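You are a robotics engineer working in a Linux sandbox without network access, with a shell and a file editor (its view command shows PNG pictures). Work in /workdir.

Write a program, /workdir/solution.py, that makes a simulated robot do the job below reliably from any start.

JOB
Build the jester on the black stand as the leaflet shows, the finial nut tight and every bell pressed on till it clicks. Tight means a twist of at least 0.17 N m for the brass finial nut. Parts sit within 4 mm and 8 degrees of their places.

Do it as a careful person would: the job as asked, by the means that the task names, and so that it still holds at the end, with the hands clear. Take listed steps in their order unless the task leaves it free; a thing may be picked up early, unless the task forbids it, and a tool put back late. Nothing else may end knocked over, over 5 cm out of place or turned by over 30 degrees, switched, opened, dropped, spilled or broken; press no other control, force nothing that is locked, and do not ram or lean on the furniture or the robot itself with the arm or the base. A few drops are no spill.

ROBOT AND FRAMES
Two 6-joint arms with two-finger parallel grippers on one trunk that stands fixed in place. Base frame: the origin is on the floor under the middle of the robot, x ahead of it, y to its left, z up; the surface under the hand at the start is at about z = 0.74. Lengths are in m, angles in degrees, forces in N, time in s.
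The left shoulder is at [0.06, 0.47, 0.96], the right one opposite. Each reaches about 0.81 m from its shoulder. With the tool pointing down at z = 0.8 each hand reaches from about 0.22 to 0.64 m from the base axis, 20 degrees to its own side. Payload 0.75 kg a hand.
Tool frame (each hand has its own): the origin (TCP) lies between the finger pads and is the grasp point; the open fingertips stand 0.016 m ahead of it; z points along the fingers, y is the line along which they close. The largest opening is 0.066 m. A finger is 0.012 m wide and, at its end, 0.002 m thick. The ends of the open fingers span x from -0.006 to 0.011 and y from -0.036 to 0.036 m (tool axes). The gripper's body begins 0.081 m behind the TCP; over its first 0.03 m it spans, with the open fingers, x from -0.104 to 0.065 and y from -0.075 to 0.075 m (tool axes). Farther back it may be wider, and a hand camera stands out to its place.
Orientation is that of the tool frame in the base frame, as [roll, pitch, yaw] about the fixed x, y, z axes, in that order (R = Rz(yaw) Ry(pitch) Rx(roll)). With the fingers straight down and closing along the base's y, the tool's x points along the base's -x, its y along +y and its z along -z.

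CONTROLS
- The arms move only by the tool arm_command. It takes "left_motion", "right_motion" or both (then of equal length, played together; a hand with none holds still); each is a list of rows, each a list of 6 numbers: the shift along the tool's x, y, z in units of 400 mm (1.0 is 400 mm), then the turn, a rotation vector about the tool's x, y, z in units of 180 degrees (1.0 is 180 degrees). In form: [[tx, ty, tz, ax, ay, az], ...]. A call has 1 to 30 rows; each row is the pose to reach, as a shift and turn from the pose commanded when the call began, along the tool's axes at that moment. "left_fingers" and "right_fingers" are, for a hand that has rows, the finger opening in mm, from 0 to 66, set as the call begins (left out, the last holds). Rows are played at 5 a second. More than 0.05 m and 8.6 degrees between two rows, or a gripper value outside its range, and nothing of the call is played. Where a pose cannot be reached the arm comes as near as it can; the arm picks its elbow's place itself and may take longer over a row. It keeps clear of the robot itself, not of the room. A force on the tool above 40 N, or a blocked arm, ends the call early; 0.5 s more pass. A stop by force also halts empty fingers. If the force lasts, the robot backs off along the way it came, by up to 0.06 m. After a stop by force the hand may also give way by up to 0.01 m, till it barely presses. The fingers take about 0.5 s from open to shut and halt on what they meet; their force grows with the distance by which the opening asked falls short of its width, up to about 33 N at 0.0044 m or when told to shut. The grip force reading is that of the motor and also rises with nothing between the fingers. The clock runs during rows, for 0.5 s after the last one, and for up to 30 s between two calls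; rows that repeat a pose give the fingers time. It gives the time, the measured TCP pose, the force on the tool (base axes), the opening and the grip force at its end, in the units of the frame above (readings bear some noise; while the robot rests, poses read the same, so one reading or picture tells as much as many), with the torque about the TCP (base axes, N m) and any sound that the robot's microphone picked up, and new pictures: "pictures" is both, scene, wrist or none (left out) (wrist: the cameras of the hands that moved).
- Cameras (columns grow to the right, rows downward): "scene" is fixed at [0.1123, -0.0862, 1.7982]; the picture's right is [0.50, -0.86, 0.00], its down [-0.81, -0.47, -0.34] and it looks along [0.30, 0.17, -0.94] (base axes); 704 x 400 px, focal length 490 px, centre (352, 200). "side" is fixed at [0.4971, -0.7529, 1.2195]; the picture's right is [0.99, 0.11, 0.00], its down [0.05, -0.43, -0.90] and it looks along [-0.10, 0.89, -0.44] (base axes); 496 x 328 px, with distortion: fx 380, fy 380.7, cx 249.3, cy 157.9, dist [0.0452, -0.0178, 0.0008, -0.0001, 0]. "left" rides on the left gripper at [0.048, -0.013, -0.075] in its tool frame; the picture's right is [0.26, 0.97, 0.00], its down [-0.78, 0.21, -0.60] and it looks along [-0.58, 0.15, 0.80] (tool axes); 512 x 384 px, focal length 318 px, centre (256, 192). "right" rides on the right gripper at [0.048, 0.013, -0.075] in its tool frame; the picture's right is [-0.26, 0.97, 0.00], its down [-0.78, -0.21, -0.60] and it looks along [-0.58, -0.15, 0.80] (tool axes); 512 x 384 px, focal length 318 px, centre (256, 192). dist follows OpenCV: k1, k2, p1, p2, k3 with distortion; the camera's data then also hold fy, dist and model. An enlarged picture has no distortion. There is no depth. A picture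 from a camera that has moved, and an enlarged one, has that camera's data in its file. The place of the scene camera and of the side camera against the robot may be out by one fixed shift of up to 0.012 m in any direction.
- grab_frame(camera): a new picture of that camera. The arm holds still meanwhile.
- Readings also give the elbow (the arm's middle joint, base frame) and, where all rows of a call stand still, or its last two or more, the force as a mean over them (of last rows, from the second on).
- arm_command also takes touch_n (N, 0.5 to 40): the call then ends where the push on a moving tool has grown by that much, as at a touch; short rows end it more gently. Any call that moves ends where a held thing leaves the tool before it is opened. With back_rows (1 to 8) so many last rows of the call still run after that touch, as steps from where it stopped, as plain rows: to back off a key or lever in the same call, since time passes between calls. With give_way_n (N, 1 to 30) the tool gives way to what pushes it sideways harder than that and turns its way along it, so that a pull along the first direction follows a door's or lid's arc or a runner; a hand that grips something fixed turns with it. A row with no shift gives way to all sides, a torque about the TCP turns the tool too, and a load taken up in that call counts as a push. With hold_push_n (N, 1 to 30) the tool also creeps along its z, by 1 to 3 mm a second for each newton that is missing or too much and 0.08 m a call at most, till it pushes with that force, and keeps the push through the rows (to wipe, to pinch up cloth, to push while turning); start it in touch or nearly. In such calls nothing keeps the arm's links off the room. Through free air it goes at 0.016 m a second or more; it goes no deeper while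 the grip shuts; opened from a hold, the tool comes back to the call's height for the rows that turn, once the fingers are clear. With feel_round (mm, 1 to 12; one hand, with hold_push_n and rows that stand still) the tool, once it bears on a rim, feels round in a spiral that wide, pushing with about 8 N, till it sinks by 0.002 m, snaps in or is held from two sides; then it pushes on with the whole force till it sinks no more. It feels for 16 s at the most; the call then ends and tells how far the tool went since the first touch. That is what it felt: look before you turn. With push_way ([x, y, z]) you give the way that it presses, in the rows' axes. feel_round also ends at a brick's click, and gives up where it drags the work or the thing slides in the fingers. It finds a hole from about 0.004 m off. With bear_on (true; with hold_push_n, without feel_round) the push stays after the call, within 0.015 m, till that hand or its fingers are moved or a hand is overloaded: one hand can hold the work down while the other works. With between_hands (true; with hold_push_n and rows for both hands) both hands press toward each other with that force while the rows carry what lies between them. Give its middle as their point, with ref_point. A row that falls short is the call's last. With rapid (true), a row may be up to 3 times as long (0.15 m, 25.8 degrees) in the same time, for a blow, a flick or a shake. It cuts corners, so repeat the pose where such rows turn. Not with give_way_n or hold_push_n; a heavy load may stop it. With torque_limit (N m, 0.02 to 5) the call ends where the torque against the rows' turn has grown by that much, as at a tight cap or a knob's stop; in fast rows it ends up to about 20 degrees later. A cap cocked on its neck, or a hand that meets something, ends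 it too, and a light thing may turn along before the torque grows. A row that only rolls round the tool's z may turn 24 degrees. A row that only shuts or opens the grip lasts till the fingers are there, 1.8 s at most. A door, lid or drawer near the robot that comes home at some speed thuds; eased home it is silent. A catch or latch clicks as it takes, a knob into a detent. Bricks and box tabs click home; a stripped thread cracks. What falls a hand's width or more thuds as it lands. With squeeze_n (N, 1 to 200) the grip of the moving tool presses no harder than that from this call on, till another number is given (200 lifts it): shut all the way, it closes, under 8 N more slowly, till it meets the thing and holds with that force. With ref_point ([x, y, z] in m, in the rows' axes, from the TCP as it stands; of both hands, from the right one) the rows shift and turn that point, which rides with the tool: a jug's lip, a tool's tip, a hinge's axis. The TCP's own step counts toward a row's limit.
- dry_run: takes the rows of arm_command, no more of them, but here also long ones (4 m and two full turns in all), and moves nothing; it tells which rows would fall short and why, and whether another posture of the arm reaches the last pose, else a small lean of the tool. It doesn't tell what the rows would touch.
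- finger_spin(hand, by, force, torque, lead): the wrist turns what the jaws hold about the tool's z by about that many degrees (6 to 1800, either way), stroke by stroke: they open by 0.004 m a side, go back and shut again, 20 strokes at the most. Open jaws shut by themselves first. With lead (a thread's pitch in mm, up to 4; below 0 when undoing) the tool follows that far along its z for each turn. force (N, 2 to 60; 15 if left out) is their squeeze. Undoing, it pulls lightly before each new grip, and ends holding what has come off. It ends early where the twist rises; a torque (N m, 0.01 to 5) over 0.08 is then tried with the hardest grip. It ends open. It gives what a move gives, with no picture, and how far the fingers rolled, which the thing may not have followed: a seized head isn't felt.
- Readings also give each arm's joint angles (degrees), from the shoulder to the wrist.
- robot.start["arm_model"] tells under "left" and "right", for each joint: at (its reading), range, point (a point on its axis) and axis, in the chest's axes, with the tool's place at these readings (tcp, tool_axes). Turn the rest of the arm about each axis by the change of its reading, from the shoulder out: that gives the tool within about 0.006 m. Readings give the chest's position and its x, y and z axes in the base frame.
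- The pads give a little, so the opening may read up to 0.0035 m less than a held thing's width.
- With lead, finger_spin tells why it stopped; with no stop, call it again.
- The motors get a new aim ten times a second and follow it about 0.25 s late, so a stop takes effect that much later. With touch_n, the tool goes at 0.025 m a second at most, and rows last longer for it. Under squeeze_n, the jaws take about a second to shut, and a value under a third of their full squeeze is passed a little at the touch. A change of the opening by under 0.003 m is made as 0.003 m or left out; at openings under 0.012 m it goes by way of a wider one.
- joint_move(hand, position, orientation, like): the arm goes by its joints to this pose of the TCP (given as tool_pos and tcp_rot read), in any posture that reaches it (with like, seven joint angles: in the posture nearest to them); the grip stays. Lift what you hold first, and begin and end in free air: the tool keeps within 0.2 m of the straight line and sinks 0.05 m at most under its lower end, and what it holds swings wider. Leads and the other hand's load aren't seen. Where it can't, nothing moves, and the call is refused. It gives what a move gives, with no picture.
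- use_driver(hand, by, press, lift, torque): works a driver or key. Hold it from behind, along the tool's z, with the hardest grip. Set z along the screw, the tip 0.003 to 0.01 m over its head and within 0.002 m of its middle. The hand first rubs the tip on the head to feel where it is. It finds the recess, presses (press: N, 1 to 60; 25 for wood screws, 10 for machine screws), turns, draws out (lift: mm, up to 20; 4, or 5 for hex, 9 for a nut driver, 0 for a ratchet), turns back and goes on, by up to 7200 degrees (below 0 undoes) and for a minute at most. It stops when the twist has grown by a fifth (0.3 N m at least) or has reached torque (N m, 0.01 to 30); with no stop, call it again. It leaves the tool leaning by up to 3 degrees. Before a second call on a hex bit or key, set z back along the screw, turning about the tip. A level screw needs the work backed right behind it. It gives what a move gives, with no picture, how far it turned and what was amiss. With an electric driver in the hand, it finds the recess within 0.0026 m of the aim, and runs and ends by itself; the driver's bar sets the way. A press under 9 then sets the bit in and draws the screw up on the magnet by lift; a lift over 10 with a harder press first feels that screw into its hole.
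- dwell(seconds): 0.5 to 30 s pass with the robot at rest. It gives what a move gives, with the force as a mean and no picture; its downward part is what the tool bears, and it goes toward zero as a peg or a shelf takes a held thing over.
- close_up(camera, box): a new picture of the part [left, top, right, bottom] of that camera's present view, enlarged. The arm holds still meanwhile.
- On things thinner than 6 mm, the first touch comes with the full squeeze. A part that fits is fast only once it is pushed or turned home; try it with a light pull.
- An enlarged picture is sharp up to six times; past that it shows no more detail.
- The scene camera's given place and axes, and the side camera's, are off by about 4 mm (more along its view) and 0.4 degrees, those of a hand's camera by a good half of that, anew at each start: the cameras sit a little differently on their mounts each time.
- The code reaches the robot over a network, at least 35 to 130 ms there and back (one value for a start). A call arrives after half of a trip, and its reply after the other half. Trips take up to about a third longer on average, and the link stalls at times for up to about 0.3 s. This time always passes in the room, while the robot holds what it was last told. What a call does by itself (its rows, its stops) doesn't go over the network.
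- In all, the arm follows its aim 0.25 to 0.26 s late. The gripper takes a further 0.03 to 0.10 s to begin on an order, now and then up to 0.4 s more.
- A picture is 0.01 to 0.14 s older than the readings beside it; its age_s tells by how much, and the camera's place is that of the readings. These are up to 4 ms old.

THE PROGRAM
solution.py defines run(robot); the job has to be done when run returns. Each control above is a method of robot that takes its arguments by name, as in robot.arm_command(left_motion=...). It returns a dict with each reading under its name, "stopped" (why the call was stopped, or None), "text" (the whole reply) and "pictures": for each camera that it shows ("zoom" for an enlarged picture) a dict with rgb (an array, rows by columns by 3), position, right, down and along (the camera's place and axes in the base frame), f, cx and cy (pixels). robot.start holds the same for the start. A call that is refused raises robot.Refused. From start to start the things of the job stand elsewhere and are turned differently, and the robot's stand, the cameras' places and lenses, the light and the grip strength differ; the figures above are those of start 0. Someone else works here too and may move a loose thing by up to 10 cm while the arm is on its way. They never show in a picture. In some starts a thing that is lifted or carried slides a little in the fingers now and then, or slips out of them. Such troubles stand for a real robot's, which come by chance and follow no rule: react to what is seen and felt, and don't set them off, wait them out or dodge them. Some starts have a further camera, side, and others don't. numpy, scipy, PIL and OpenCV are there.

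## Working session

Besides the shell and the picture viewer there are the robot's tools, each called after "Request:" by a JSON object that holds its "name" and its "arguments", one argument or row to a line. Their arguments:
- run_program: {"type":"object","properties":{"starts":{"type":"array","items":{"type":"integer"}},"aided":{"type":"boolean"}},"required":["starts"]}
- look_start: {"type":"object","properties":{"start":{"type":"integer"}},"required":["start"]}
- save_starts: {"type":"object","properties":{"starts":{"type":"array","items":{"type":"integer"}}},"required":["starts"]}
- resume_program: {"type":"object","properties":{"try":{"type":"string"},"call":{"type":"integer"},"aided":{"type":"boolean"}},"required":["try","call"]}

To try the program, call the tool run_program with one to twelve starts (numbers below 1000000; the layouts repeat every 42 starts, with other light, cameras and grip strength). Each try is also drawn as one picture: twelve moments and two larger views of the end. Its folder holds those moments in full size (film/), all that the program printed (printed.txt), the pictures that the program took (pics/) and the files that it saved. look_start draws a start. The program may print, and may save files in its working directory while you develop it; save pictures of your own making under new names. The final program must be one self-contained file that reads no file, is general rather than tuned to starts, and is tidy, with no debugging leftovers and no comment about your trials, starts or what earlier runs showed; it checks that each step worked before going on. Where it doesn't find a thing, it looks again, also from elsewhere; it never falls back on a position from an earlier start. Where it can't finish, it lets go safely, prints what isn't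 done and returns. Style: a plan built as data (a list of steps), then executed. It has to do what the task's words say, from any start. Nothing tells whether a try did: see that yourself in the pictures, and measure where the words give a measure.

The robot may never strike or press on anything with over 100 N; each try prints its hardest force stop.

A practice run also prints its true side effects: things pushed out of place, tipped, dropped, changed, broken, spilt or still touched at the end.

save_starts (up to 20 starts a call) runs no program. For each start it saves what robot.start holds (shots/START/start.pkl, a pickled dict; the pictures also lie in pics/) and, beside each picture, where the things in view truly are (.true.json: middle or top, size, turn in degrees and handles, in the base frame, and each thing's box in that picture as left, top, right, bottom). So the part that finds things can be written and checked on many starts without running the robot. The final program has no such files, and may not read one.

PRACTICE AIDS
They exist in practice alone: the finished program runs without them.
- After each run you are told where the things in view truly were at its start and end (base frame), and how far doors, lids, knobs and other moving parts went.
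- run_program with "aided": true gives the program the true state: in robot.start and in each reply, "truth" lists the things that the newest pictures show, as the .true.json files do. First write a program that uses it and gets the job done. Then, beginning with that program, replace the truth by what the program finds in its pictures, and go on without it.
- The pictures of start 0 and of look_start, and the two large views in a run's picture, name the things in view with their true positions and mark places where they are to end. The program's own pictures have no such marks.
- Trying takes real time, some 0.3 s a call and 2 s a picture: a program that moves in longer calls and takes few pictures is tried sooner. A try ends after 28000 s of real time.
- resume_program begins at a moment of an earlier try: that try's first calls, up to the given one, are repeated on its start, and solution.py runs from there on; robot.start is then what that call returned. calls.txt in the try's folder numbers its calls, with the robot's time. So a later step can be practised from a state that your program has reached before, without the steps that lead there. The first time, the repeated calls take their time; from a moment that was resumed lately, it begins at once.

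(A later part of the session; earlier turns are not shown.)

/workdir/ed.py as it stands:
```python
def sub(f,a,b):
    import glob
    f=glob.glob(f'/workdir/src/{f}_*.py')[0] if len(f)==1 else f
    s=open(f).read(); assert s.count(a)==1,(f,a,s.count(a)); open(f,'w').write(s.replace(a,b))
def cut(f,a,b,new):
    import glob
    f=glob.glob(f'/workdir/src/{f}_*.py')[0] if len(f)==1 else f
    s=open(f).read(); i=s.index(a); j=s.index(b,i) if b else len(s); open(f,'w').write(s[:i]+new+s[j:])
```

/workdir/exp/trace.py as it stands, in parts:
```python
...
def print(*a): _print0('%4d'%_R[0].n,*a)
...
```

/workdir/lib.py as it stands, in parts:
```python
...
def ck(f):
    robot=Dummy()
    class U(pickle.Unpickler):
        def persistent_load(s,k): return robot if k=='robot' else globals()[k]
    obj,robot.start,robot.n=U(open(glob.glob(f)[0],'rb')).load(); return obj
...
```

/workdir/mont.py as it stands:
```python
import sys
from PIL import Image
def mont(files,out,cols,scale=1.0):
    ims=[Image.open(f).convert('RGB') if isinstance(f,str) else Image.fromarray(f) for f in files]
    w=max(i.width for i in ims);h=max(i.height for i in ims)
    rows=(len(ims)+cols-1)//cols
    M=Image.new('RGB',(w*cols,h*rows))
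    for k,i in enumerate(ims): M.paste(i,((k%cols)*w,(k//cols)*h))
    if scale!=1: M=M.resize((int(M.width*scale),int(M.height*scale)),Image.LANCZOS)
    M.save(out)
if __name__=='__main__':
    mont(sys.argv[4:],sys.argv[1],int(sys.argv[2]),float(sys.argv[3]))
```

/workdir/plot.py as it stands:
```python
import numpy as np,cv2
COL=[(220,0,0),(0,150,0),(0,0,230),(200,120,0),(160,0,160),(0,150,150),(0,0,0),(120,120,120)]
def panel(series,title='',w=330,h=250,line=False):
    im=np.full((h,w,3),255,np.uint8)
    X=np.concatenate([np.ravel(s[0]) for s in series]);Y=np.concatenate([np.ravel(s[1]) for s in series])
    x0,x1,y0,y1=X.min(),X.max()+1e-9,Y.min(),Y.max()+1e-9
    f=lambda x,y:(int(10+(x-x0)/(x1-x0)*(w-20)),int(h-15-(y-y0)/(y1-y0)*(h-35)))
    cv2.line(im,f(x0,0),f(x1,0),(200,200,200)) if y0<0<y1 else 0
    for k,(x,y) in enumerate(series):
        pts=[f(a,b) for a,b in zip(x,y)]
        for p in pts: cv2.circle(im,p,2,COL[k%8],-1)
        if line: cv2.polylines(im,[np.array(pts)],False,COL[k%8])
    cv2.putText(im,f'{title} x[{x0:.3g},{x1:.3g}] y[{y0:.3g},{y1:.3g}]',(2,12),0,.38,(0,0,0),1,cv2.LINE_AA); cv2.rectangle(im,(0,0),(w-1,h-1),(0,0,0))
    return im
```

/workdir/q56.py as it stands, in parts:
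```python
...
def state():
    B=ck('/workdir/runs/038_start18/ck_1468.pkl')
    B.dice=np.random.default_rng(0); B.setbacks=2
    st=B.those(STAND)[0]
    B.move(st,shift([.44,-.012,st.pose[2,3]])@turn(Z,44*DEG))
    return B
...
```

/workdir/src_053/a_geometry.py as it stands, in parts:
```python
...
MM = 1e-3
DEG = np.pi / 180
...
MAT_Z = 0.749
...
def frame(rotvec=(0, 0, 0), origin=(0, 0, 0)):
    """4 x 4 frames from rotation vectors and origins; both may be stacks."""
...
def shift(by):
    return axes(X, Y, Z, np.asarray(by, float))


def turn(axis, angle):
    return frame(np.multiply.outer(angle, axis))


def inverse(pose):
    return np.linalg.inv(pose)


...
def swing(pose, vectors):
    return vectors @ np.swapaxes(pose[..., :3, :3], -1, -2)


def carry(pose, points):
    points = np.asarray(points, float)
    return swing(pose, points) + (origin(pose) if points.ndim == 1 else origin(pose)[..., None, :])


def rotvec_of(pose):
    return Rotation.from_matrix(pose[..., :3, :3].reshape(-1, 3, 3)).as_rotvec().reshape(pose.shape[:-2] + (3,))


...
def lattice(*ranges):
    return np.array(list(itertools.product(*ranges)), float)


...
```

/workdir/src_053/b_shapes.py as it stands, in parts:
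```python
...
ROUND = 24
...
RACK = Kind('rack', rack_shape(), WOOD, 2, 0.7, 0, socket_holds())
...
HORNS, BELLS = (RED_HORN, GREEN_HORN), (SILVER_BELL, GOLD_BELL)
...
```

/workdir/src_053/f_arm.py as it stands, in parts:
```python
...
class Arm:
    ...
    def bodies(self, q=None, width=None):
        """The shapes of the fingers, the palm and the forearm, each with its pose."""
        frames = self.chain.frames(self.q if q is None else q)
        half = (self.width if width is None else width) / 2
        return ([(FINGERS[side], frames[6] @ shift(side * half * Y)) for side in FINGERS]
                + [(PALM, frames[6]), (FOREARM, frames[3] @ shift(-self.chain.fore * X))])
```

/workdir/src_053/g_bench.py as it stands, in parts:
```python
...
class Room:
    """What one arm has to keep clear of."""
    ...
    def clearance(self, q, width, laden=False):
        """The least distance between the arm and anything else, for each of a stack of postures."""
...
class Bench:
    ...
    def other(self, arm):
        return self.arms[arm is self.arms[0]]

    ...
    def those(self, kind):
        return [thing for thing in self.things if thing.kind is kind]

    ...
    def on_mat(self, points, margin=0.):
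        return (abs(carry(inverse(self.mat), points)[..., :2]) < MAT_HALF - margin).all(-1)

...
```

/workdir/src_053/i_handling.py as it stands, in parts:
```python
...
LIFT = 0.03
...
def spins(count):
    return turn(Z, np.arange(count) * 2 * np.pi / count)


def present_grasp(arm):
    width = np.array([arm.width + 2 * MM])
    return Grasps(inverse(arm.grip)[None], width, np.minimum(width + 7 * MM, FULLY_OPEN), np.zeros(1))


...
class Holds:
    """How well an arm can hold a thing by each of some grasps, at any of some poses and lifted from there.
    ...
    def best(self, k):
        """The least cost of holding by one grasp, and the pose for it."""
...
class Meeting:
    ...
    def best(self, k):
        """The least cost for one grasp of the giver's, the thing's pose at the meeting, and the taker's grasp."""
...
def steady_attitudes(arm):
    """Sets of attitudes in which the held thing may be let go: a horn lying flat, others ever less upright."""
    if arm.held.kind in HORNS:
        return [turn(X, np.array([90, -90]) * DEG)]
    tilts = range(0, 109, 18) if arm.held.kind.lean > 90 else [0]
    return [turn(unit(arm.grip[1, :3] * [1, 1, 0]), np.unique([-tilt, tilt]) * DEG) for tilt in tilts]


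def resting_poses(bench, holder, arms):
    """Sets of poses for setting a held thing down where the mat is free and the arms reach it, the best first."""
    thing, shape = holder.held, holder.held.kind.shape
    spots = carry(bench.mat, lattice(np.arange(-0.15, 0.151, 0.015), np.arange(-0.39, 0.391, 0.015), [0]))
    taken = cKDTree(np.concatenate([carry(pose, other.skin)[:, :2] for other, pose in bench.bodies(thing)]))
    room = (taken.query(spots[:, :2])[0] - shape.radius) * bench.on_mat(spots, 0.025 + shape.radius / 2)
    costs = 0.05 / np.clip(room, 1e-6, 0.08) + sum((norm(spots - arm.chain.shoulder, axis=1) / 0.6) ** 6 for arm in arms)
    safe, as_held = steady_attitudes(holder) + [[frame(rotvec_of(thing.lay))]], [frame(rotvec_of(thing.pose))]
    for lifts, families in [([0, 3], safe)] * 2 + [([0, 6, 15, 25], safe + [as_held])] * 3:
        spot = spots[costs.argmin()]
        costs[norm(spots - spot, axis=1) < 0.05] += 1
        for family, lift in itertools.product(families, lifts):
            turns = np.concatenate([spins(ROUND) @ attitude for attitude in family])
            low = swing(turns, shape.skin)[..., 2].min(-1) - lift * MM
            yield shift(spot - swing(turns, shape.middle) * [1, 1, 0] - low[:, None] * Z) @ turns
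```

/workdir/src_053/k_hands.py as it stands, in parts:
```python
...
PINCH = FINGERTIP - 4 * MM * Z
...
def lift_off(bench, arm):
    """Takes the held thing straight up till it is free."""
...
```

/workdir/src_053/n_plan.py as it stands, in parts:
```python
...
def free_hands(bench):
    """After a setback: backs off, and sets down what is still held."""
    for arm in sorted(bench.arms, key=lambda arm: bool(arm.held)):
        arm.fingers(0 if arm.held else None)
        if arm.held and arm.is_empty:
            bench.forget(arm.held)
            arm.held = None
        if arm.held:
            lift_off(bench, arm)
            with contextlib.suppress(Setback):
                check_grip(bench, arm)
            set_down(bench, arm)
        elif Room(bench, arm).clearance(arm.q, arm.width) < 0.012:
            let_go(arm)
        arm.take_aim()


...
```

View /workdir/v/a.png

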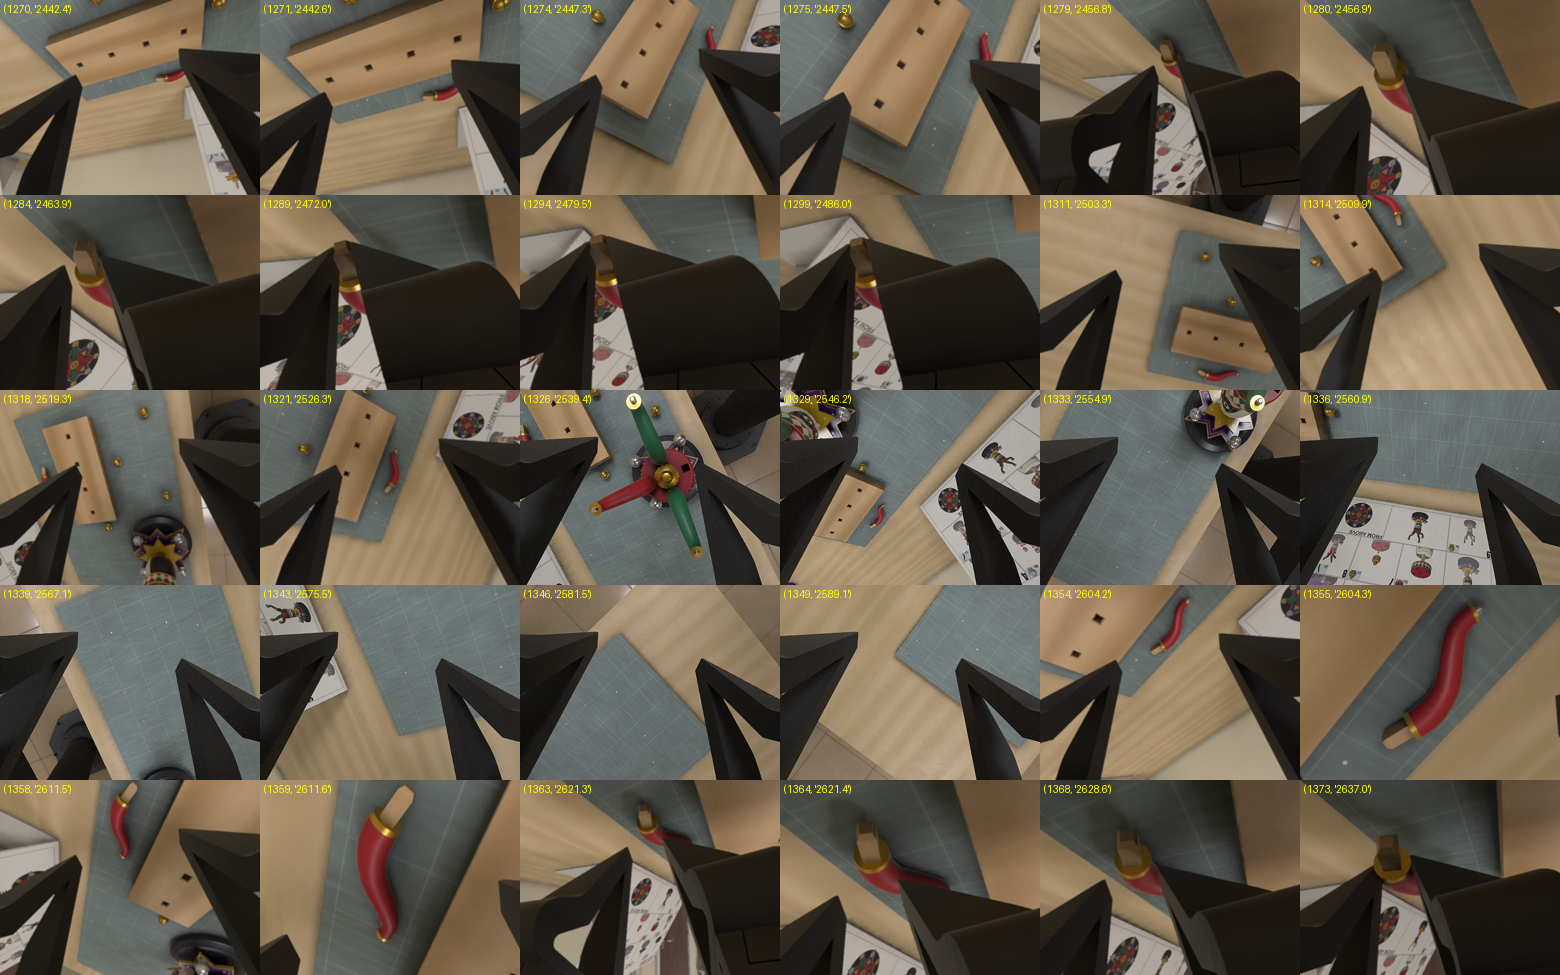

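```bash
cd /workdir && cat > q57.py <<'E'
from lib import *
import lib,collections
from q56 import state
def crowded():
    B=ck(sorted(glob.glob('/workdir/runs/045_start28/ck_1[2-4]??.pkl'))[0]); B.dice=np.random.default_rng(0); B.setbacks=1
    k=B.those(RACK)[0]; k.pose=shift([-.04,.015,0])@k.pose
    return B
def others():
    for r in ('046_start126','047_start35','047_start38'):
        B=ck(sorted(glob.glob(f'/workdir/runs/{r}/ck_1[1-3]??.pkl'))[0]); B.dice=np.random.default_rng(0); B.setbacks=1; yield B
rng=np.random.default_rng(1)
for B in [state(),crowded(),*others()]:
    h=[t for t in B.things if t.kind in HORNS and not t.host][0]; h.lay=h.pose; lay=h.pose
    for a in B.arms:
        res=[]; t0=time.time()
        for n in range(14):
            G=h.kind.makeshifts if n%3==0 else h.kind.grasps
            g=G[rng.integers(len(G.cost))]
            a.held=h; a.width=g.width-2*MM; a.grip=frame(rng.normal(0,8*DEG,3)*Y,PINCH)@shift(-PINCH)@inverse(g.frame)
            tool=a.chain.tool(np.array([-np.copysign(30,a.chain.shoulder[1]),20,80,0,60,0])*DEG); h.pose=tool@a.grip
            out='FAIL'
            for i,poses in enumerate(resting_poses(B,a,B.arms)):
                c,p=Holds(B,a,h,present_grasp(a),poses,LIFT).best(0)
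                if c<np.inf: out='%d:%.0f'%(i,(carry(p,h.kind.shape.middle)[2]-MAT_Z)/MM); break
            res.append(out); a.held=None; h.pose=lay
        print(a.side,' '.join(res),'%.0fs'%(time.time()-t0),flush=True)
E
python3 q57.py
python3 - <<'E'
from ed import *
cut('i','def resting_poses',None,'''def unsteady_attitudes(thing):
    """Sets of attitudes from which a thing will tip over: a horn ever steeper, and at last just as it is held."""
    slopes = [np.concatenate([turn(Y, (90 + way * slope) * DEG) @ spins(8) for way in (-1, 1)]) for slope in (8, 25, 50)]
    return slopes * (thing.kind in HORNS) + [[frame(rotvec_of(thing.pose))]]


def free_spots(bench, thing, arms, reach):
    """Spots on the mat with room for a thing and within about that reach of the arms, the best first."""
    spots = carry(bench.mat, lattice(np.arange(-0.15, 0.151, 0.015), np.arange(-0.39, 0.391, 0.015), [0]))
    taken = cKDTree(np.concatenate([carry(pose, other.skin)[:, :2] for other, pose in bench.bodies(thing)]))
    radius = thing.kind.shape.radius
    room = np.clip((taken.query(spots[:, :2])[0] - radius) * bench.on_mat(spots, 0.025 + radius / 2), 1e-6, 0.08)
    costs = 0.05 / room + sum((norm(spots - arm.chain.shoulder, axis=1) / reach) ** 6 for arm in arms)
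    while True:
        spot = spots[costs.argmin()]
        costs[norm(spots - spot, axis=1) < 0.05] += 1
        yield spot


def resting_poses(bench, holder, arms):
    """Sets of poses for setting a held thing down, the best first: within reach of the arms, else of the holder."""
    thing, shape = holder.held, holder.held.kind.shape
    safe = steady_attitudes(holder) + [[frame(rotvec_of(thing.lay))]]
    manners = [([0, 3], safe)] * 2 + [([0, 6, 15, 25], safe + unsteady_attitudes(thing))] * 3
    for spots in (free_spots(bench, thing, arms, 0.6), free_spots(bench, thing, [holder], 0.5)):
        for (lifts, families), spot in zip(manners, spots):
            for family, lift in itertools.product(families, lifts):
                turns = np.concatenate([spins(ROUND) @ attitude for attitude in family])
                low = (turns[:, 2, :3] @ shape.skin.T).min(-1) - lift * MM
                yield shift(spot - swing(turns, shape.middle) * [1, 1, 0] - low[:, None] * Z) @ turns
''')
E
echo ---; python3 q57.py
```

```text
left 16:24 16:28 1:12 0:9 2:11 10:24 1:12 2:11 1:12 16:23 16:12 0:9 16:46 2:11 1s
right 0:9 1:12 0:9 10:24 15:36 40:42 0:9 0:9 40:47 0:9 0:9 40:22 4:9 2:11 2s
left 16:46 1:12 11:34 1:12 10:24 11:34 1:12 10:24 0:9 16:41 16:18 10:24 16:25 9:15 2s
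right FAIL FAIL FAIL FAIL FAIL FAIL FAIL FAIL FAIL FAIL FAIL FAIL FAIL FAIL 5s
left 16:47 16:24 1:12 0:9 16:32 1:12 16:44 16:37 2:12 1:12 16:41 1:12 1:12 9:15 1s
right 0:9 2:12 2:12 16:17 2:12 10:24 2:12 10:24 14:27 1:12 1:12 0:9 16:31 16:25 2s
left 16:17 10:24 16:24 0:9 2:41 0:9 0:9 16:18 9:15 0:9 16:47 2:41 2:41 2:41 1s
right 0:9 40:44 28:36 4:9 0:9 10:24 1:12 2:41 1:12 0:9 10:24 0:9 2:41 9:15 1s
left 11:34 16:18 15:32 11:34 16:45 9:15 0:9 0:9 16:11 16:18 1:12 16:17 16:36 9:15 2s
right 0:9 28:40 28:30 15:32 11:34 10:24 0:9 28:41 28:33 0:9 28:17 28:16 10:24 1:12 2s
---
left 16:29 18:30 1:12 0:9 2:11 10:24 1:12 2:11 1:12 16:29 16:21 0:9 16:24 2:11 2s
right 0:9 1:12 0:9 10:24 15:36 17:25 0:9 0:9 21:40 0:9 0:9 17:25 4:9 2:11 1s
left 16:25 1:12 11:34 1:12 10:24 11:34 1:12 10:24 0:9 16:21 16:21 10:24 16:24 9:15 2s
right 72:45 96:24 74:60 67:49 80:9 67:49 74:60 96:29 80:9 75:67 96:21 73:52 69:39 70:48 11s
left 16:31 16:24 1:12 0:9 16:29 1:12 16:25 16:24 2:12 1:12 19:44 1:12 1:12 9:15 1s
right 0:9 2:12 2:12 16:19 2:12 10:24 2:12 10:24 14:27 1:12 1:12 0:9 16:24 17:25 2s
left 16:24 10:24 16:29 0:9 2:41 0:9 0:9 16:29 9:15 0:9 16:31 2:41 2:41 2:41 1s
right 0:9 20:39 16:19 4:9 0:9 10:24 1:12 2:41 1:12 0:9 10:24 0:9 2:41 9:15 1s
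left 11:34 16:24 15:32 11:34 19:44 9:15 0:9 0:9 16:31 16:24 1:12 16:19 16:31 9:15 2s
right 0:9 17:30 16:25 15:32 11:34 10:24 0:9 16:15 21:40 0:9 16:29 16:15 10:24 1:12 1s
```

```bash
cd /workdir && python3 - <<'E'
from ed import *
cut('i','def unsteady_attitudes',None,'''def unsteady_attitudes(thing):
    """Sets of attitudes from which a thing will tip over: a horn ever steeper, and at last just as it is held."""
    pitches = [np.array([[90 - slope], [90 + slope]]) * DEG for slope in (8, 25, 50)] * (thing.kind in HORNS)
    return [np.concatenate(turn(Y, pitch) @ spins(8)) for pitch in pitches] + [[frame(rotvec_of(thing.pose))]]


def free_spots(bench, holder, arms, reach):
    """Spots on the mat, within that reach of the holder, with room for its thing; the handiest for the arms first."""
    spots = carry(bench.mat, lattice(np.arange(-0.15, 0.151, 0.015), np.arange(-0.39, 0.391, 0.015), [0]))
    spots, radius = spots[norm(spots - holder.chain.shoulder, axis=1) < reach], holder.held.kind.shape.radius
    taken = cKDTree(np.concatenate([carry(pose, other.skin)[:, :2] for other, pose in bench.bodies(holder.held)]))
    room = np.clip((taken.query(spots[:, :2])[0] - radius) * bench.on_mat(spots, 0.025 + radius / 2), 1e-6, 0.08)
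    costs = 0.05 / room + sum((norm(spots - arm.chain.shoulder, axis=1) / 0.6) ** 6 for arm in arms)
    while True:
        spot = spots[costs.argmin()]
        costs[norm(spots - spot, axis=1) < 0.05] += 1
        yield spot


def resting_poses(bench, holder, arms):
    """Sets of poses for setting a held thing down, the best first: handy for the arms, or else near the holder."""
    thing, shape = holder.held, holder.held.kind.shape
    safe = steady_attitudes(holder) + [[frame(rotvec_of(thing.lay))]]
    manners = [([0, 3], safe)] * 2 + [([0, 6, 15, 25], safe + unsteady_attitudes(thing))] * 3
    for spots in (free_spots(bench, holder, arms, 0.7), free_spots(bench, holder, [holder], 0.58)):
        for (lifts, families), spot in zip(manners, spots):
            for family, lift in itertools.product(families, lifts):
                turns = np.concatenate([spins(ROUND) @ attitude for attitude in family])
                low = (turns[:, 2, :3] @ shape.skin.T).min(-1) - lift * MM
                yield shift(spot - swing(turns, shape.middle) * [1, 1, 0] - low[:, None] * Z) @ turns
''')
sub('n','''        if arm.held:
            lift_off(bench, arm)
            with''','''        if arm.held:
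            if not bench.setbacks > 1 or Room(bench, arm).clearance(arm.q, arm.width, True) < 0.025:
                lift_off(bench, arm)
            with''')
E
grep -n "def turn" -A4 src/a_geometry.py; python3 q57.py; python3 q56.py | tail -42 | awk '{print $(NF-1),$NF}' | tr '\n' ';'
```

```text
63:def turn(axis, angle):
64-    return frame(np.multiply.outer(angle, axis))
65-
66-
67-def inverse(pose):
left 16:29 18:30 1:12 0:9 2:11 10:24 1:12 2:11 1:12 16:29 16:21 0:9 16:24 2:11 2s
right 0:9 1:12 0:9 10:24 18:36 18:39 0:9 0:9 21:40 0:9 0:9 19:35 4:9 2:11 1s
left 16:25 1:12 11:34 1:12 10:24 11:34 1:12 10:24 0:9 16:21 16:21 10:24 16:24 9:15 2s
right 16:21 16:24 1:12 0:9 0:9 16:29 0:9 16:29 0:9 0:9 16:21 10:24 17:21 16:29 2s
left 16:31 16:24 1:12 0:9 16:29 1:12 16:25 16:24 2:12 1:12 19:44 1:12 1:12 9:15 1s
right 0:9 2:12 2:12 16:19 2:12 10:24 2:12 10:24 14:27 1:12 1:12 0:9 16:24 17:25 2s
left 16:24 10:24 16:29 0:9 2:41 0:9 0:9 16:29 9:15 0:9 16:31 2:41 2:41 2:41 1s
right 0:9 20:34 16:19 4:9 0:9 10:24 1:12 2:41 1:12 0:9 10:24 0:9 2:41 9:15 1s
left 11:34 16:24 15:32 11:34 19:44 9:15 0:9 0:9 16:31 16:24 1:12 16:19 16:31 9:15 2s
right 0:9 17:30 16:31 11:34 11:34 10:24 0:9 16:15 21:40 0:9 16:19 16:21 10:24 1:12 2s
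0 inf;0 inf;10 inf;10 4.391627766758623;14 3.2163594826277935;98 1.988889968722504;99 3.300645044262027;115 1.6130252705976413;164 0.8322732302080633;163 1.2176392479000828;162 1.9219750928740555;159 1.8367339115582946;23 2.28675331250346;23 1.6830938023030153;23 1.0232741273518848;23 1.301215869556831;0 inf;0 inf;0 inf;0 inf;0 inf;0 inf;0 inf;0 inf;0 inf;0 inf;13 3.062095645810697;12 3.72572250453194;15 3.518699208505223;139 2.9806136571452764;139 0.7519167736465623;156 1.5537779199867365;171 0.6046333095559455;172 1.9815195025797405;172 1.0722703306127612;169 2.105327926295885;23 2.5182943784893213;23 0.5563082561128683;23 2.3257793892745307;23 0.39219619089757707;0. ])];0.030200958251953125 0.030200958251953125;
```

```bash
cd /workdir && python3 - <<'E'
from ed import *
sub('n','if not bench.setbacks > 1 or Room(','if Room(')
E
cat src/m_nut.py; grep -h "tight with" runs/04[5-7]*/log.txt runs/053*/printed.txt | awk '{print $6}' | sort | uniq -c
```

```text
# ---------------------------------------------------------------- the nut

LEAD = 1 * MM / (2 * np.pi)
TIGHT, AMPLY_TIGHT = 0.18, 0.25
TURNING_GRASPS = round_grasps(25, 9.5, 4.5, [0])[0]


class Turner:
    """Turns the nut about the post's axis in strokes, the hand leaning if it cannot stand upright there."""

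    def __init__(self, bench, arm):
        self.bench, self.arm = bench, arm
        (self.stand,), (self.crown,), (self.nut,) = map(bench.those, (STAND, CROWN, NUT))
        room, angles, options = Room(bench, arm, bench.bodies(self.nut)), np.arange(0, -720, -7.5) * DEG, []
        for grasp in TURNING_GRASPS:
            lean = abs(grasp.frame[0, 2])
            self.grasp = shift(-grasp.frame[0, 3] * (lean < 0.01) * X) @ grasp.frame
            q = self.joints(angles)
            costs = np.where((leeway(q) > 4 * DEG) & (room.clearance(q, grasp.opening) > MM), strain(q), np.inf)
            for count in (25, 19, 14, 10, 7):
                means = np.lib.stride_tricks.sliding_window_view(costs, count).mean(1)
                options.append((0.5 * means.min() + 4 * lean + 30 / count, self.grasp, angles[means.argmin():][:count]))
        self.cost, self.grasp, self.angles = cheapest(options)
        self.home = origin(self.stand.pose)

    def tools(self, angles, shifts=0.):
        return shift(origin(self.nut.pose) + shifts) @ turn(Z, angles) @ self.grasp

    def joints(self, angles, shifts=0.):
        return self.arm.chain.joints(self.tools(angles, shifts), rounds=5)

    def look(self):
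        """Sees where the crown is now; returns the nut's height over it, and how far the crown has turned."""
        bench, crown, nut = self.bench, self.crown, self.nut
        pictures = [bench.shoot(self.arm, origin(nut.pose), 0.036)]
        seen = max((fit(CROWN.shape, pose, free([1.2 * MM, 1.2 * MM, 0], [0, 0, 3]), pictures, bench.bodies(crown))
                    for pose in crown.pose @ turn(Z, np.arange(10, -50, -5) * DEG)), key=lambda f: f.share)
        if seen.share < 0.45 * CROWN.clarity:
            raise Setback('the crown is not where it was')
        turned = -gap(crown.pose, seen.pose)[5]
        bench.move(self.stand, seen.pose @ inverse(crown.pose) @ self.stand.pose)
        starts = shift(origin(crown.pose) + np.outer(CROWN_HOLE[2] + np.arange(7), MM * Z))
        nut.pose = bench.refit(nut, free([0, 0, 0.6 * MM], 0), pictures, starts).pose
        return nut.pose[2, 3] - crown.pose[2, 3] - CROWN_HOLE[2] * MM, turned

    def grip(self):
        self.arm.settle(self.tools(self.angles[0]), -Z, within=0.6 * MM)
        self.arm.fingers(0, 5)
        if self.arm.width < 18 * MM:
            raise Setback('the fingers missed the nut')

    def turn(self, angles, push):
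        """Turns on, bearing down and drawing a creeping stand back; returns the motors' twist, friction included."""
        arm, angles, back = self.arm, np.atleast_1d(angles), (self.home - origin(self.stand.pose)) * [1, 1, 0]
        turned, pull = self.angles[0] - angles, unit(back) * 3 * MM * ramp(norm(back), 0.01, 0.02)
        shifts = np.outer(turned, -LEAD * Z) + np.outer(ramp(turned, 0, 45 * DEG), pull)
        arm.play(arm.led(self.joints(angles, shifts), arm.load(PINCH, -push * Z)))
        return -arm.wrench @ gap(*arm.chain.tool(self.joints(angles[-1] - np.array([0, DEG])), true=False)) / DEG

    def release(self):
        self.arm.ease()
        self.arm.fingers(TURNING_GRASPS.opening[0], 2)

    def turn_back(self, angle):
        self.arm.play(self.arm.led(self.joints(np.r_[angle, self.angles[self.angles >= angle][::-1]], MM * Z)))
        self.arm.take_aim()

    def run_down(self):
        """Turns in long strokes till the nut is nearly down; returns how far it still has to go."""
        to_go = np.inf
        while True:
            height, turned = self.look()
            to_go = min(to_go, height)
            angles = self.angles[LEAD * (self.angles[0] - self.angles) < to_go - 0.5 * MM]
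            if len(angles) < 7 or turned > 15 * DEG:
                break
            self.grip()
            self.turn(angles, 4)
            self.release()
            self.turn_back(angles[-1])
            to_go -= 0.6 * LEAD * np.ptp(angles)
        if height > 2 * MM:
            raise Setback('the nut does not go down')
        return height

    def feel(self, push, enough):
        """Makes a short stroke step by step, till the twist is enough; returns the twists."""
        twists = []
        for angle in np.linspace(*self.angles[[0, 6]], 16)[1:]:
            twists.append(self.turn(angle, push))
            if len(twists) > 5 and np.median(twists[-3:]) > enough:
                break
        self.release()
        self.turn_back(angle)
        return twists

    def tighten(self, height):
        """Turns with the hardest grip till the twist is ample, or the fingers keep slipping on the tight nut."""
        idle, twists = np.median(self.feel(0, np.inf)), []
        for _ in range(int((max(height, 0) + 1.5 * MM) / LEAD / np.ptp(self.angles[:7]))):
            self.grip()
            twists.append(median_filter(self.feel(7, idle + AMPLY_TIGHT), 3, mode='constant').max() - idle)
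            self.look()
            if twists[-1] > AMPLY_TIGHT or np.sum(np.greater(twists, TIGHT)) > 2:
                return print('The nut is tight with %.2f N m' % max(twists))
        raise Setback('the nut does not get tight')


def screw_tight(bench, place, crown):
    turner = min((Turner(bench, arm) for arm in bench.arms), key=lambda turner: turner.cost)
    if turner.cost == np.inf:
        raise Setback('neither hand has room to turn the nut')
    arm = turner.arm
    sight_host(bench, arm, crown, origin(place.seat))
    tool = turner.tools(turner.angles[0])
    bench.travel(arm, arm.chain.joints(backed(tool, STAND_OFF)), TURNING_GRASPS.opening[0])
    arm.glide(backed(tool, 3 * MM))
    turner.tighten(turner.run_down())
    turner.nut.seat = place.seat
    let_go(arm)
      1 0.19
      2 0.23
      1 0.24
      2 0.25
      1 0.26
      1 0.27
      2 0.28
      1 0.29
      1 0.32
     35 with
```

```bash
cd /workdir && grep -h "tight with" runs/04[5-7]*/log.txt | awk '{print $7}' | sort | uniq -c | tr '\n' ' '; echo; cat exp/trace.py | grep -n -i -B1 -A6 "feel" | head -50; for r in $(grep -l "tight with 0.2[0-3]" runs/04[5-7]*/log.txt | head -3); do echo $r; grep -B14 "tight with" $r | cut -c1-200; done
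```

```text
      1 0.19       1 0.20       1 0.21       4 0.22       1 0.23       1 0.24       7 0.25       8 0.26       5 0.27       2 0.28       2 0.29       1 0.30       1 0.32 
97-Turner.look=_look
98:_tf=Turner.feel
99:def _feel(s,p,e): r=_tf(s,p,e); print('   feel',p,' '.join('%.0f'%(100*t) for t in r)); return r
100:Turner.feel=_feel
101-_ex=Arm.exert
102-def _exert(s,q,p,F):
103-    m=carry(s.pose,PINCH); _ex(s,q,p,F)
104-    if sys._getframe(1).f_code.co_name not in ('press',): print('    push',_v(F[0]),_v((carry(s.pose,PINCH)-m)/MM),'F',_v(s.force))
105-Arm.exert=_exert
106-_sv,_ms,_run,_Bench=survey,measure_stand,run,Bench
runs/045_start20/log.txt
 793    look nut 0.37 [0.0 0.0 -0.4 0.0 -0.0 -0.0] #144
 793    look 180 lean 0 h 0.66 turned -0.0 yaw -82.2 [434.4 101.6 894.8] TRUE nut nan crown nan stand nan #145
 814    feel 7 1 5 7 5 3 5 4 3 6 3 5 7 6 2 6
 815    look nut 0.37 [-0.0 0.0 -0.1 -0.0 -0.0 -0.1] #146
 815    look 180 lean 0 h 0.53 turned -0.1 yaw -82.1 [434.4 101.8 894.7] TRUE nut nan crown nan stand nan #147
 836    feel 7 2 3 5 4 6 6 6 5 9 7 2 8 8 11 7
 837    look nut 0.37 [-0.0 -0.0 -0.2 -0.0 -0.0 0.8] #148
 837    look 180 lean 0 h 0.34 turned 0.8 yaw -82.9 [434.4 102.2 894.5] TRUE nut nan crown nan stand nan #149
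 859    feel 7 6 9 14 12 11 17 20 21 21 19 22 20 18 13 20
 860    look nut 0.37 [0.0 0.0 -0.0 -0.0 0.0 1.5] #150
 860    look 180 lean 0 h 0.32 turned 1.5 yaw -84.4 [434.0 102.3 894.5] TRUE nut nan crown nan stand nan #151
 882    feel 7 16 15 19 18 10 16 15 13 26 16 22 23 22 26 23
 883    look nut 0.39 [0.0 -0.0 -0.4 0.0 -0.0 4.4] #152
 883    look 180 lean 0 h -0.10 turned 4.4 yaw -88.8 [430.2 102.0 894.0] TRUE nut nan crown nan stand nan #153
 883 The nut is tight with 0.22 N m
runs/045_start25/log.txt
 984    look nut 0.38 [0.0 0.0 -0.1 -0.0 0.0 0.1] #160
 984    look 180 lean 0 h 0.03 turned 0.1 yaw 166.6 [450.9 121.1 894.3] TRUE nut nan crown nan stand nan #161
1009    feel 7 6 5 3 1 1 6 6 3 5 5 7 4 7 7 7
1010    look nut 0.39 [-0.0 -0.0 -0.1 0.0 -0.0 -0.0] #162
1010    look 180 lean 0 h -0.03 turned -0.0 yaw 166.7 [450.9 121.1 894.2] TRUE nut nan crown nan stand nan #163
1034    feel 7 6 4 7 7 7 5 5 6 2 5 7 4 6 8 9
1035    look nut 0.38 [0.0 0.0 0.3 -0.0 0.0 0.8] #164
1035    look 180 lean 0 h 0.29 turned 0.8 yaw 165.9 [451.0 121.3 894.5] TRUE nut nan crown nan stand nan #165
1058    feel 7 10 14 10 8 10 14 15 17 16 22 22 23 20 21 21
1059    look nut 0.38 [0.0 0.0 -0.1 -0.0 0.0 4.8] #166
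1059    look 180 lean 0 h 0.24 turned 4.8 yaw 161.1 [448.6 122.4 894.5] TRUE nut nan crown nan stand nan #167
1081    feel 7 19 15 14 14 15 13 18 12 11 20 22 31 18 17 20
1082    look nut 0.39 [-0.0 -0.0 -0.5 0.0 -0.0 0.3] #168
1082    look 180 lean 0 h -0.30 turned 0.3 yaw 160.8 [448.3 122.2 893.9] TRUE nut nan crown nan stand nan #169
1082 The nut is tight with 0.20 N m
runs/045_start30/log.txt
1154    look nut 0.39 [0.0 0.0 -0.1 -0.0 0.0 2.4] #208
1154    look 180 lean 0 h -0.35 turned 2.4 yaw -64.7 [488.1 166.2 894.0] TRUE nut nan crown nan stand nan #209
1178    feel 7 5 7 9 5 5 1 7 5 2 2 7 4 2 5 2
1179    look nut 0.38 [0.0 0.0 -0.1 -0.0 0.0 0.0] #210
1179    look 180 lean 0 h -0.44 turned 0.0 yaw -64.7 [487.9 166.3 893.9] TRUE nut nan crown nan stand nan #211
1202    feel 7 6 2 4 10 4 5 8 7 3 9 11 9 7 10 14
1203    look nut 0.39 [0.0 0.0 -0.1 0.0 0.0 3.0] #212
1203    look 180 lean 0 h -0.53 turned 3.0 yaw -67.7 [486.1 166.3 893.8] TRUE nut nan crown nan stand nan #213
1225    feel 7 17 15 16 18 20 21 26 25 21 12 18 23 26 25 24
1226    look nut 0.37 [0.0 -0.0 0.2 0.0 -0.0 0.4] #214
1226    look 180 lean 0 h -0.31 turned 0.4 yaw -68.0 [485.9 166.2 894.1] TRUE nut nan crown nan stand nan #215
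1251    feel 7 25 19 23 15 19 21 19 22 25 14 20 18 24 24 20
1252    look nut 0.38 [-0.0 0.0 0.5 0.0 -0.0 2.2] #216
1252    look 180 lean 0 h 0.19 turned 2.2 yaw -70.2 [484.1 166.3 894.6] TRUE nut nan crown nan stand nan #217
1252 The nut is tight with 0.22 N m
```

```bash
cd /workdir && cat > q58.py <<'E'
import glob,re,sys,numpy as np
rows=[]
for f in sorted(glob.glob(sys.argv[1]+'/log.txt')):
    t=open(f).read()
    fe=[(float(m[0]),np.array(m[1].split(),float)) for m in re.findall(r'feel (\S+) ([-\d ]+)\n',t)]
    m=re.search(r'tight with (\S+)',t)
    if not m: continue
    lean=re.findall(r'look (\d+) lean (\d+) h \S+ turned (\S+)',t)
    k=max(i for i,(p,a) in enumerate(fe) if p==0); idle=fe[k][1]; st=[a for p,a in fe[k+1:]]
    run=lambda a,n: np.convolve(a,np.ones(n)/n,'valid').max() if len(a)>=n else a.mean()
    rows.append((float(m[1]),'%s said %s idle %.1f sd %.1f | best6 %s | lean %s turned %s'%(f.split('/')[1],m[1],idle.mean(),idle.std(),' '.join('%.0f'%(run(a,6)-idle.mean()) for a in st),lean[-1][1],' '.join(l[2] for l in lean[-3:]))))
for r in sorted(rows): print(r[1])
E
python3 q58.py 'runs/04[5-7]*'; grep -l finger_spin exp/* old/* *.py runs/0[0-3]*/solution.py 2>/dev/null | head
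```

```text
045_start21 said 0.19 idle 2.4 sd 2.3 | best6 3 5 6 17 19 | lean 0 turned 2.6 1.5 0.5
045_start25 said 0.20 idle 2.4 sd 1.3 | best6 3 3 4 4 19 19 | lean 0 turned 0.8 4.8 0.3
045_start31 said 0.21 idle 1.4 sd 1.8 | best6 4 4 3 4 4 5 5 4 4 5 5 5 19 20 | lean 0 turned 0.5 2.1 0.4
045_start20 said 0.22 idle 1.3 sd 2.4 | best6 6 4 6 19 21 | lean 0 turned 0.8 1.5 4.4
045_start30 said 0.22 idle 2.7 sd 2.0 | best6 2 4 4 2 2 4 3 2 3 2 3 7 19 18 | lean 0 turned 3.0 0.4 2.2
047_start32 said 0.22 idle 2.1 sd 2.1 | best6 3 5 4 4 6 20 18 21 | lean 0 turned 1.0 0.3 0.5
047_start37 said 0.22 idle 5.5 sd 2.1 | best6 4 5 5 17 20 20 | lean 15 turned 2.1 0.3 0.3
046_start127 said 0.23 idle 3.8 sd 3.6 | best6 5 4 3 3 4 3 5 9 20 20 20 | lean 23 turned 0.3 0.3 0.2
047_start64 said 0.24 idle 1.3 sd 1.6 | best6 2 3 2 2 3 5 22 19 20 | lean 7 turned 1.1 0.3 0.3
045_start22 said 0.25 idle 0.9 sd 2.3 | best6 4 4 4 4 5 4 4 15 18 20 | lean 7 turned 1.9 0.7 0.4
045_start26 said 0.25 idle 1.7 sd 2.4 | best6 3 3 13 19 20 | lean 0 turned 2.7 0.4 4.5
046_start129 said 0.25 idle 1.9 sd 1.6 | best6 5 3 3 3 3 4 3 3 3 3 3 2 3 12 22 | lean 0 turned 0.2 2.4 0.4
046_start132 said 0.25 idle 2.9 sd 1.8 | best6 2 3 2 3 23 23 21 | lean 0 turned 1.6 0.5 1.7
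046_start137 said 0.25 idle 2.0 sd 2.6 | best6 2 6 19 22 | lean 0 turned 2.0 0.3 0.8
046_start138 said 0.25 idle 2.5 sd 2.3 | best6 3 2 4 5 21 22 | lean 0 turned 1.3 1.5 2.1
047_start34 said 0.25 idle 10.9 sd 3.1 | best6 2 3 4 5 4 3 4 2 3 18 20 20 | lean 23 turned 2.1 0.3 0.4
045_start24 said 0.26 idle 2.5 sd 1.5 | best6 2 3 3 3 12 22 | lean 0 turned 0.2 2.2 1.3
045_start29 said 0.26 idle 1.3 sd 1.9 | best6 6 4 5 4 4 4 4 5 20 | lean 0 turned 0.0 0.6 1.8
046_start27 said 0.26 idle 1.7 sd 2.6 | best6 3 4 3 3 4 3 3 6 23 19 | lean 0 turned 1.1 2.7 0.1
047_start170 said 0.26 idle 9.4 sd 3.1 | best6 6 7 8 6 22 | lean 23 turned 0.9 1.6 1.0
047_start35 said 0.26 idle 10.1 sd 3.1 | best6 7 9 9 10 8 10 13 21 | lean 23 turned 0.6 1.3 1.4
047_start38 said 0.26 idle 12.1 sd 2.8 | best6 5 5 4 4 4 10 23 | lean 23 turned 0.1 3.4 0.4
047_start39 said 0.26 idle 1.7 sd 2.6 | best6 3 6 3 4 3 13 24 | lean 0 turned -0.7 2.1 0.3
047_start40 said 0.26 idle 2.7 sd 1.8 | best6 1 1 4 2 2 2 10 22 21 | lean 0 turned 2.1 0.8 2.5
046_start133 said 0.27 idle 1.1 sd 2.3 | best6 4 3 4 11 23 | lean 0 turned 0.0 1.9 0.3
046_start134 said 0.27 idle 8.5 sd 3.1 | best6 2 4 4 22 24 | lean 23 turned 0.7 1.9 -0.0
047_start33 said 0.27 idle 1.1 sd 2.1 | best6 3 6 23 | lean 0 turned 0.1 1.2 1.4
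047_start36 said 0.27 idle 8.9 sd 4.3 | best6 4 3 4 3 2 5 25 | lean 23 turned -0.6 2.0 0.5
047_start41 said 0.27 idle 1.5 sd 2.2 | best6 4 4 4 4 4 4 3 10 23 | lean 0 turned -1.8 2.3 1.3
045_start28 said 0.28 idle 2.0 sd 2.9 | best6 3 5 4 4 4 5 24 | lean 0 turned -0.8 0.7 1.8
046_start126 said 0.28 idle 1.4 sd 1.8 | best6 4 4 3 5 5 4 1 12 24 | lean 0 turned 0.4 2.1 0.4
046_start128 said 0.29 idle 8.9 sd 4.2 | best6 7 8 6 6 6 5 17 22 | lean 23 turned 0.5 2.2 0.2
046_start130 said 0.29 idle 1.1 sd 1.7 | best6 5 6 5 6 20 22 | lean 0 turned 1.3 1.4 0.2
046_start136 said 0.30 idle 1.1 sd 1.6 | best6 5 5 5 5 22 24 | lean 0 turned 3.3 1.9 0.5
045_start23 said 0.32 idle 0.9 sd 1.9 | best6 2 4 2 12 28 | lean 0 turned 0.1 2.6 1.9
exp/e17.py
runs/020_start7/solution.py
runs/021_start7/solution.py
runs/022_start7/solution.py
runs/023_start7/solution.py
```

```bash
cd /workdir && sed -n 84,150p exp/trace.py; grep -n "CHECKPOINT\|tight with" runs/045_start21/log.txt | sed -n 9,16p; grep -B16 "tight with" runs/045_start21/log.txt | grep feel; grep -n "def round_grasps" -A22 src/b_shapes.py; grep -n "def nut_shape" -A8 src/b_shapes.py
```

```text
    if STOP and place.kind.name.endswith(STOP): raise Halt
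    print('FIT',place.kind.name,'t %.0f real %.0f'%(B.arms[0].reply['t'],time.time()-_t0)); _fo(B,place,host); B.arms[0].fingers(None,1); save(B,B.robot,place.kind.name)
_st=screw_tight
def screw_tight(B,place,host):
    if not getattr(B,'tight',0): print('SCREW t %.0f real %.0f'%(B.arms[0].reply['t'],time.time()-_t0)); _st(B,place,host); B.tight=1; B.arms[0].fingers(None,1); save(B,B.robot,'tight')
for _s in PLAN: _s.action=globals()[_s.action.__name__]
def _yaw(n): return ([t['yaw'] for t in _R[0].truth if n in t['name']]+[np.nan])[0]
_tl=Turner.look
def _look(s):
    sh=s.bench.shoot; ps=[]; s.bench.shoot=lambda *x: ps.append(sh(*x)) or ps[-1]
    try: h,t=_tl(s)
    finally: del s.bench.shoot; show('look',ps,[s.crown.body,s.nut.body],s.bench.bodies(s.crown,s.nut))
    print('   look %.0f lean %.0f h %.2f turned %.1f yaw %.1f'%(np.ptp(s.angles)/DEG,np.arcsin(s.grasp[0,2])/DEG,h/MM,t/DEG,azimuth(s.crown.pose[:3,0])/DEG),_v(origin(s.nut.pose)/MM),'TRUE nut %.1f crown %.1f stand %.1f'%(_yaw('nut'),_yaw('crown'),_yaw('stand')),'#%d'%(_k[0]-1)); return h,t
Turner.look=_look
_tf=Turner.feel
def _feel(s,p,e): r=_tf(s,p,e); print('   feel',p,' '.join('%.0f'%(100*t) for t in r)); return r
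Turner.feel=_feel
_ex=Arm.exert
def _exert(s,q,p,F):
    m=carry(s.pose,PINCH); _ex(s,q,p,F)
    if sys._getframe(1).f_code.co_name not in ('press',): print('    push',_v(F[0]),_v((carry(s.pose,PINCH)-m)/MM),'F',_v(s.force))
Arm.exert=_exert
_sv,_ms,_run,_Bench=survey,measure_stand,run,Bench
def survey(B):
    if not B.things: _sv(B); print('found',len(B.things))
def measure_stand(B):
    if not getattr(B,'measured',0): _ms(B); B.measured=1; B.arms[0].fingers(None,1); save(B,B.robot,'stand')
def resumed(robot):
    import glob
    t=robot.start['t']; n=os.getcwd().split('_start')[-1]
    dt,f=min((abs(float(open(f).read())-t),f[:-2]) for f in glob.glob(f'/workdir/runs/*_start{n}/ck_*.pkl.t'))
    print('RESUME',f,dt); assert dt<3
    globals()['RESUME']=f; return restore(robot)
_save=save
def save(B,robot,name): _save(B,robot,name); open(f'ck_{robot.n:04d}.pkl.t','w').write(str(B.arms[0].reply['t']))
def run(robot):
    robot=_R[0]=Spy(robot)
    if robot.start['t']>0:
        B=resumed(robot); Bench.__init__=lambda s,r: s.__dict__.update({'setbacks':0,'dice':np.random.default_rng(0),**B.__dict__})
        if RESUME.endswith('s.pkl'): _fh(B)
        if any(t.host for t in B.things): PLAN.pop(0)
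        if any(t.host and t.kind in HORNS for t in B.things): del PLAN[:8]
    import cProfile,pstats; pr=cProfile.Profile(time.process_time)
    if PROFILE: pr.enable()
    try: _run(robot)
    except Halt: pass
    except Exception: print(traceback.format_exc()); raise
    print('END real %.0f cpu %.0f'%(time.time()-_t0,time.process_time()))
    if PROFILE: pr.disable(); pr.dump_stats('prof')
223: 582 CHECKPOINT 582 head
243: 646 CHECKPOINT 646 crown
275: 719 CHECKPOINT 719 nut
323: 989 The nut is tight with 0.19 N m
325:1003 CHECKPOINT 1003 tight
365:1127 CHECKPOINT 1127 red horn
391:1205 CHECKPOINT 1205 green horn
417:1277 CHECKPOINT 1277 green horn
 875    feel 0 2 2 6 2 3 -0 1 1 -1 4 3 -2 5 5 5
 897    feel 7 5 7 4 5 4 2 2 6 2 9 4 5 1 6 5
 920    feel 7 8 7 8 4 6 11 3 7 4 6 3 3 9 10 7
 943    feel 7 7 7 2 3 1 6 9 7 7 10 8 9 5 10 11
 966    feel 7 12 10 7 15 4 16 18 17 12 20 21 21 8 18 26
 988    feel 7 25 16 19 21 17 22 17 20 19 20 27 21 21 15 26
263:def round_grasps(width, height, floor, headings=range(0, 360, 15), lean_cost=2.5):
264-    """Grasps across a round body at a height, the fingertips staying above the floor (mm); then those from the side."""
265-    steep = np.array([62, 80, 100, 125, 150])
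266-    heading, pitch = lattice(headings, np.r_[np.arange(-52.5, 53, 7.5), steep, -steep]).T * DEG
267-    from_above = abs(pitch) < 1
268-    beyond = np.minimum((height - floor - 5 * abs(np.sin(pitch))) / np.cos(pitch), height - floor)
269-    beyond = np.where(from_above, beyond, 0.6 * (height - floor)) * MM
270-    frames = shift(height * MM * Z) @ tool_axes(heading, pitch) @ shift(beyond[:, None] * Z - FINGERTIP)
271-    widths = np.full(len(frames), width * MM)
272-    costs = np.where(from_above, lean_cost * (pitch - 0.1) ** 2, 8 * abs(pitch))
273-    grasps = Grasps(frames, widths, np.minimum(widths + 10 * MM, FULLY_OPEN), costs)
274-    return grasps[from_above], grasps[~from_above]
275-
276-
277-def horn_grasps(places, skews, depths, slack):
278-    """Across the horn at places along it (below 0: its tenon), so many degrees askew and mm past its middle."""
279-    line, _, girths = horn_line(np.linspace(0, 8, 31))
280-    line, girths = np.r_[line, np.outer([-3, -7, -11, -15], Z)], np.r_[girths, [4.7] * 4]
281-    roll, pitch, flip = lattice(range(0, 360, 12), range(-60, 61, 10), [0, 180]).T * DEG
282-    found = []
283-    for u, skew, depth in itertools.product(places, skews, depths):
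284-        (middle,), (way,), (radius,) = horn_line([u]) if u > 0 else ([-11 * Z], [Z], [4.1])
285-        depth += 2.5 * (u < 0)
130:def nut_shape():
131-    bore = [(0.01, 8), (3.25, 8), (3.3, 0)]
132-    body = [(10, 0), (12.5, 2.5), (12.5, 13.7), (4.8, 17.3), (6.5, 21.6), (4, 25.7), (0.01, 26.8)]
133-    return Shape(loft(bore + body, [ANY] * 2 + [YELLOW] * 7), grain=1.5 * MM)
134-
135-
136-def bell_shape(radius, middle, paint, slits=()):
137-    """slits: the headings of the dark slits across its top."""
138-    def arc(start, end, count, rise=0.):
```

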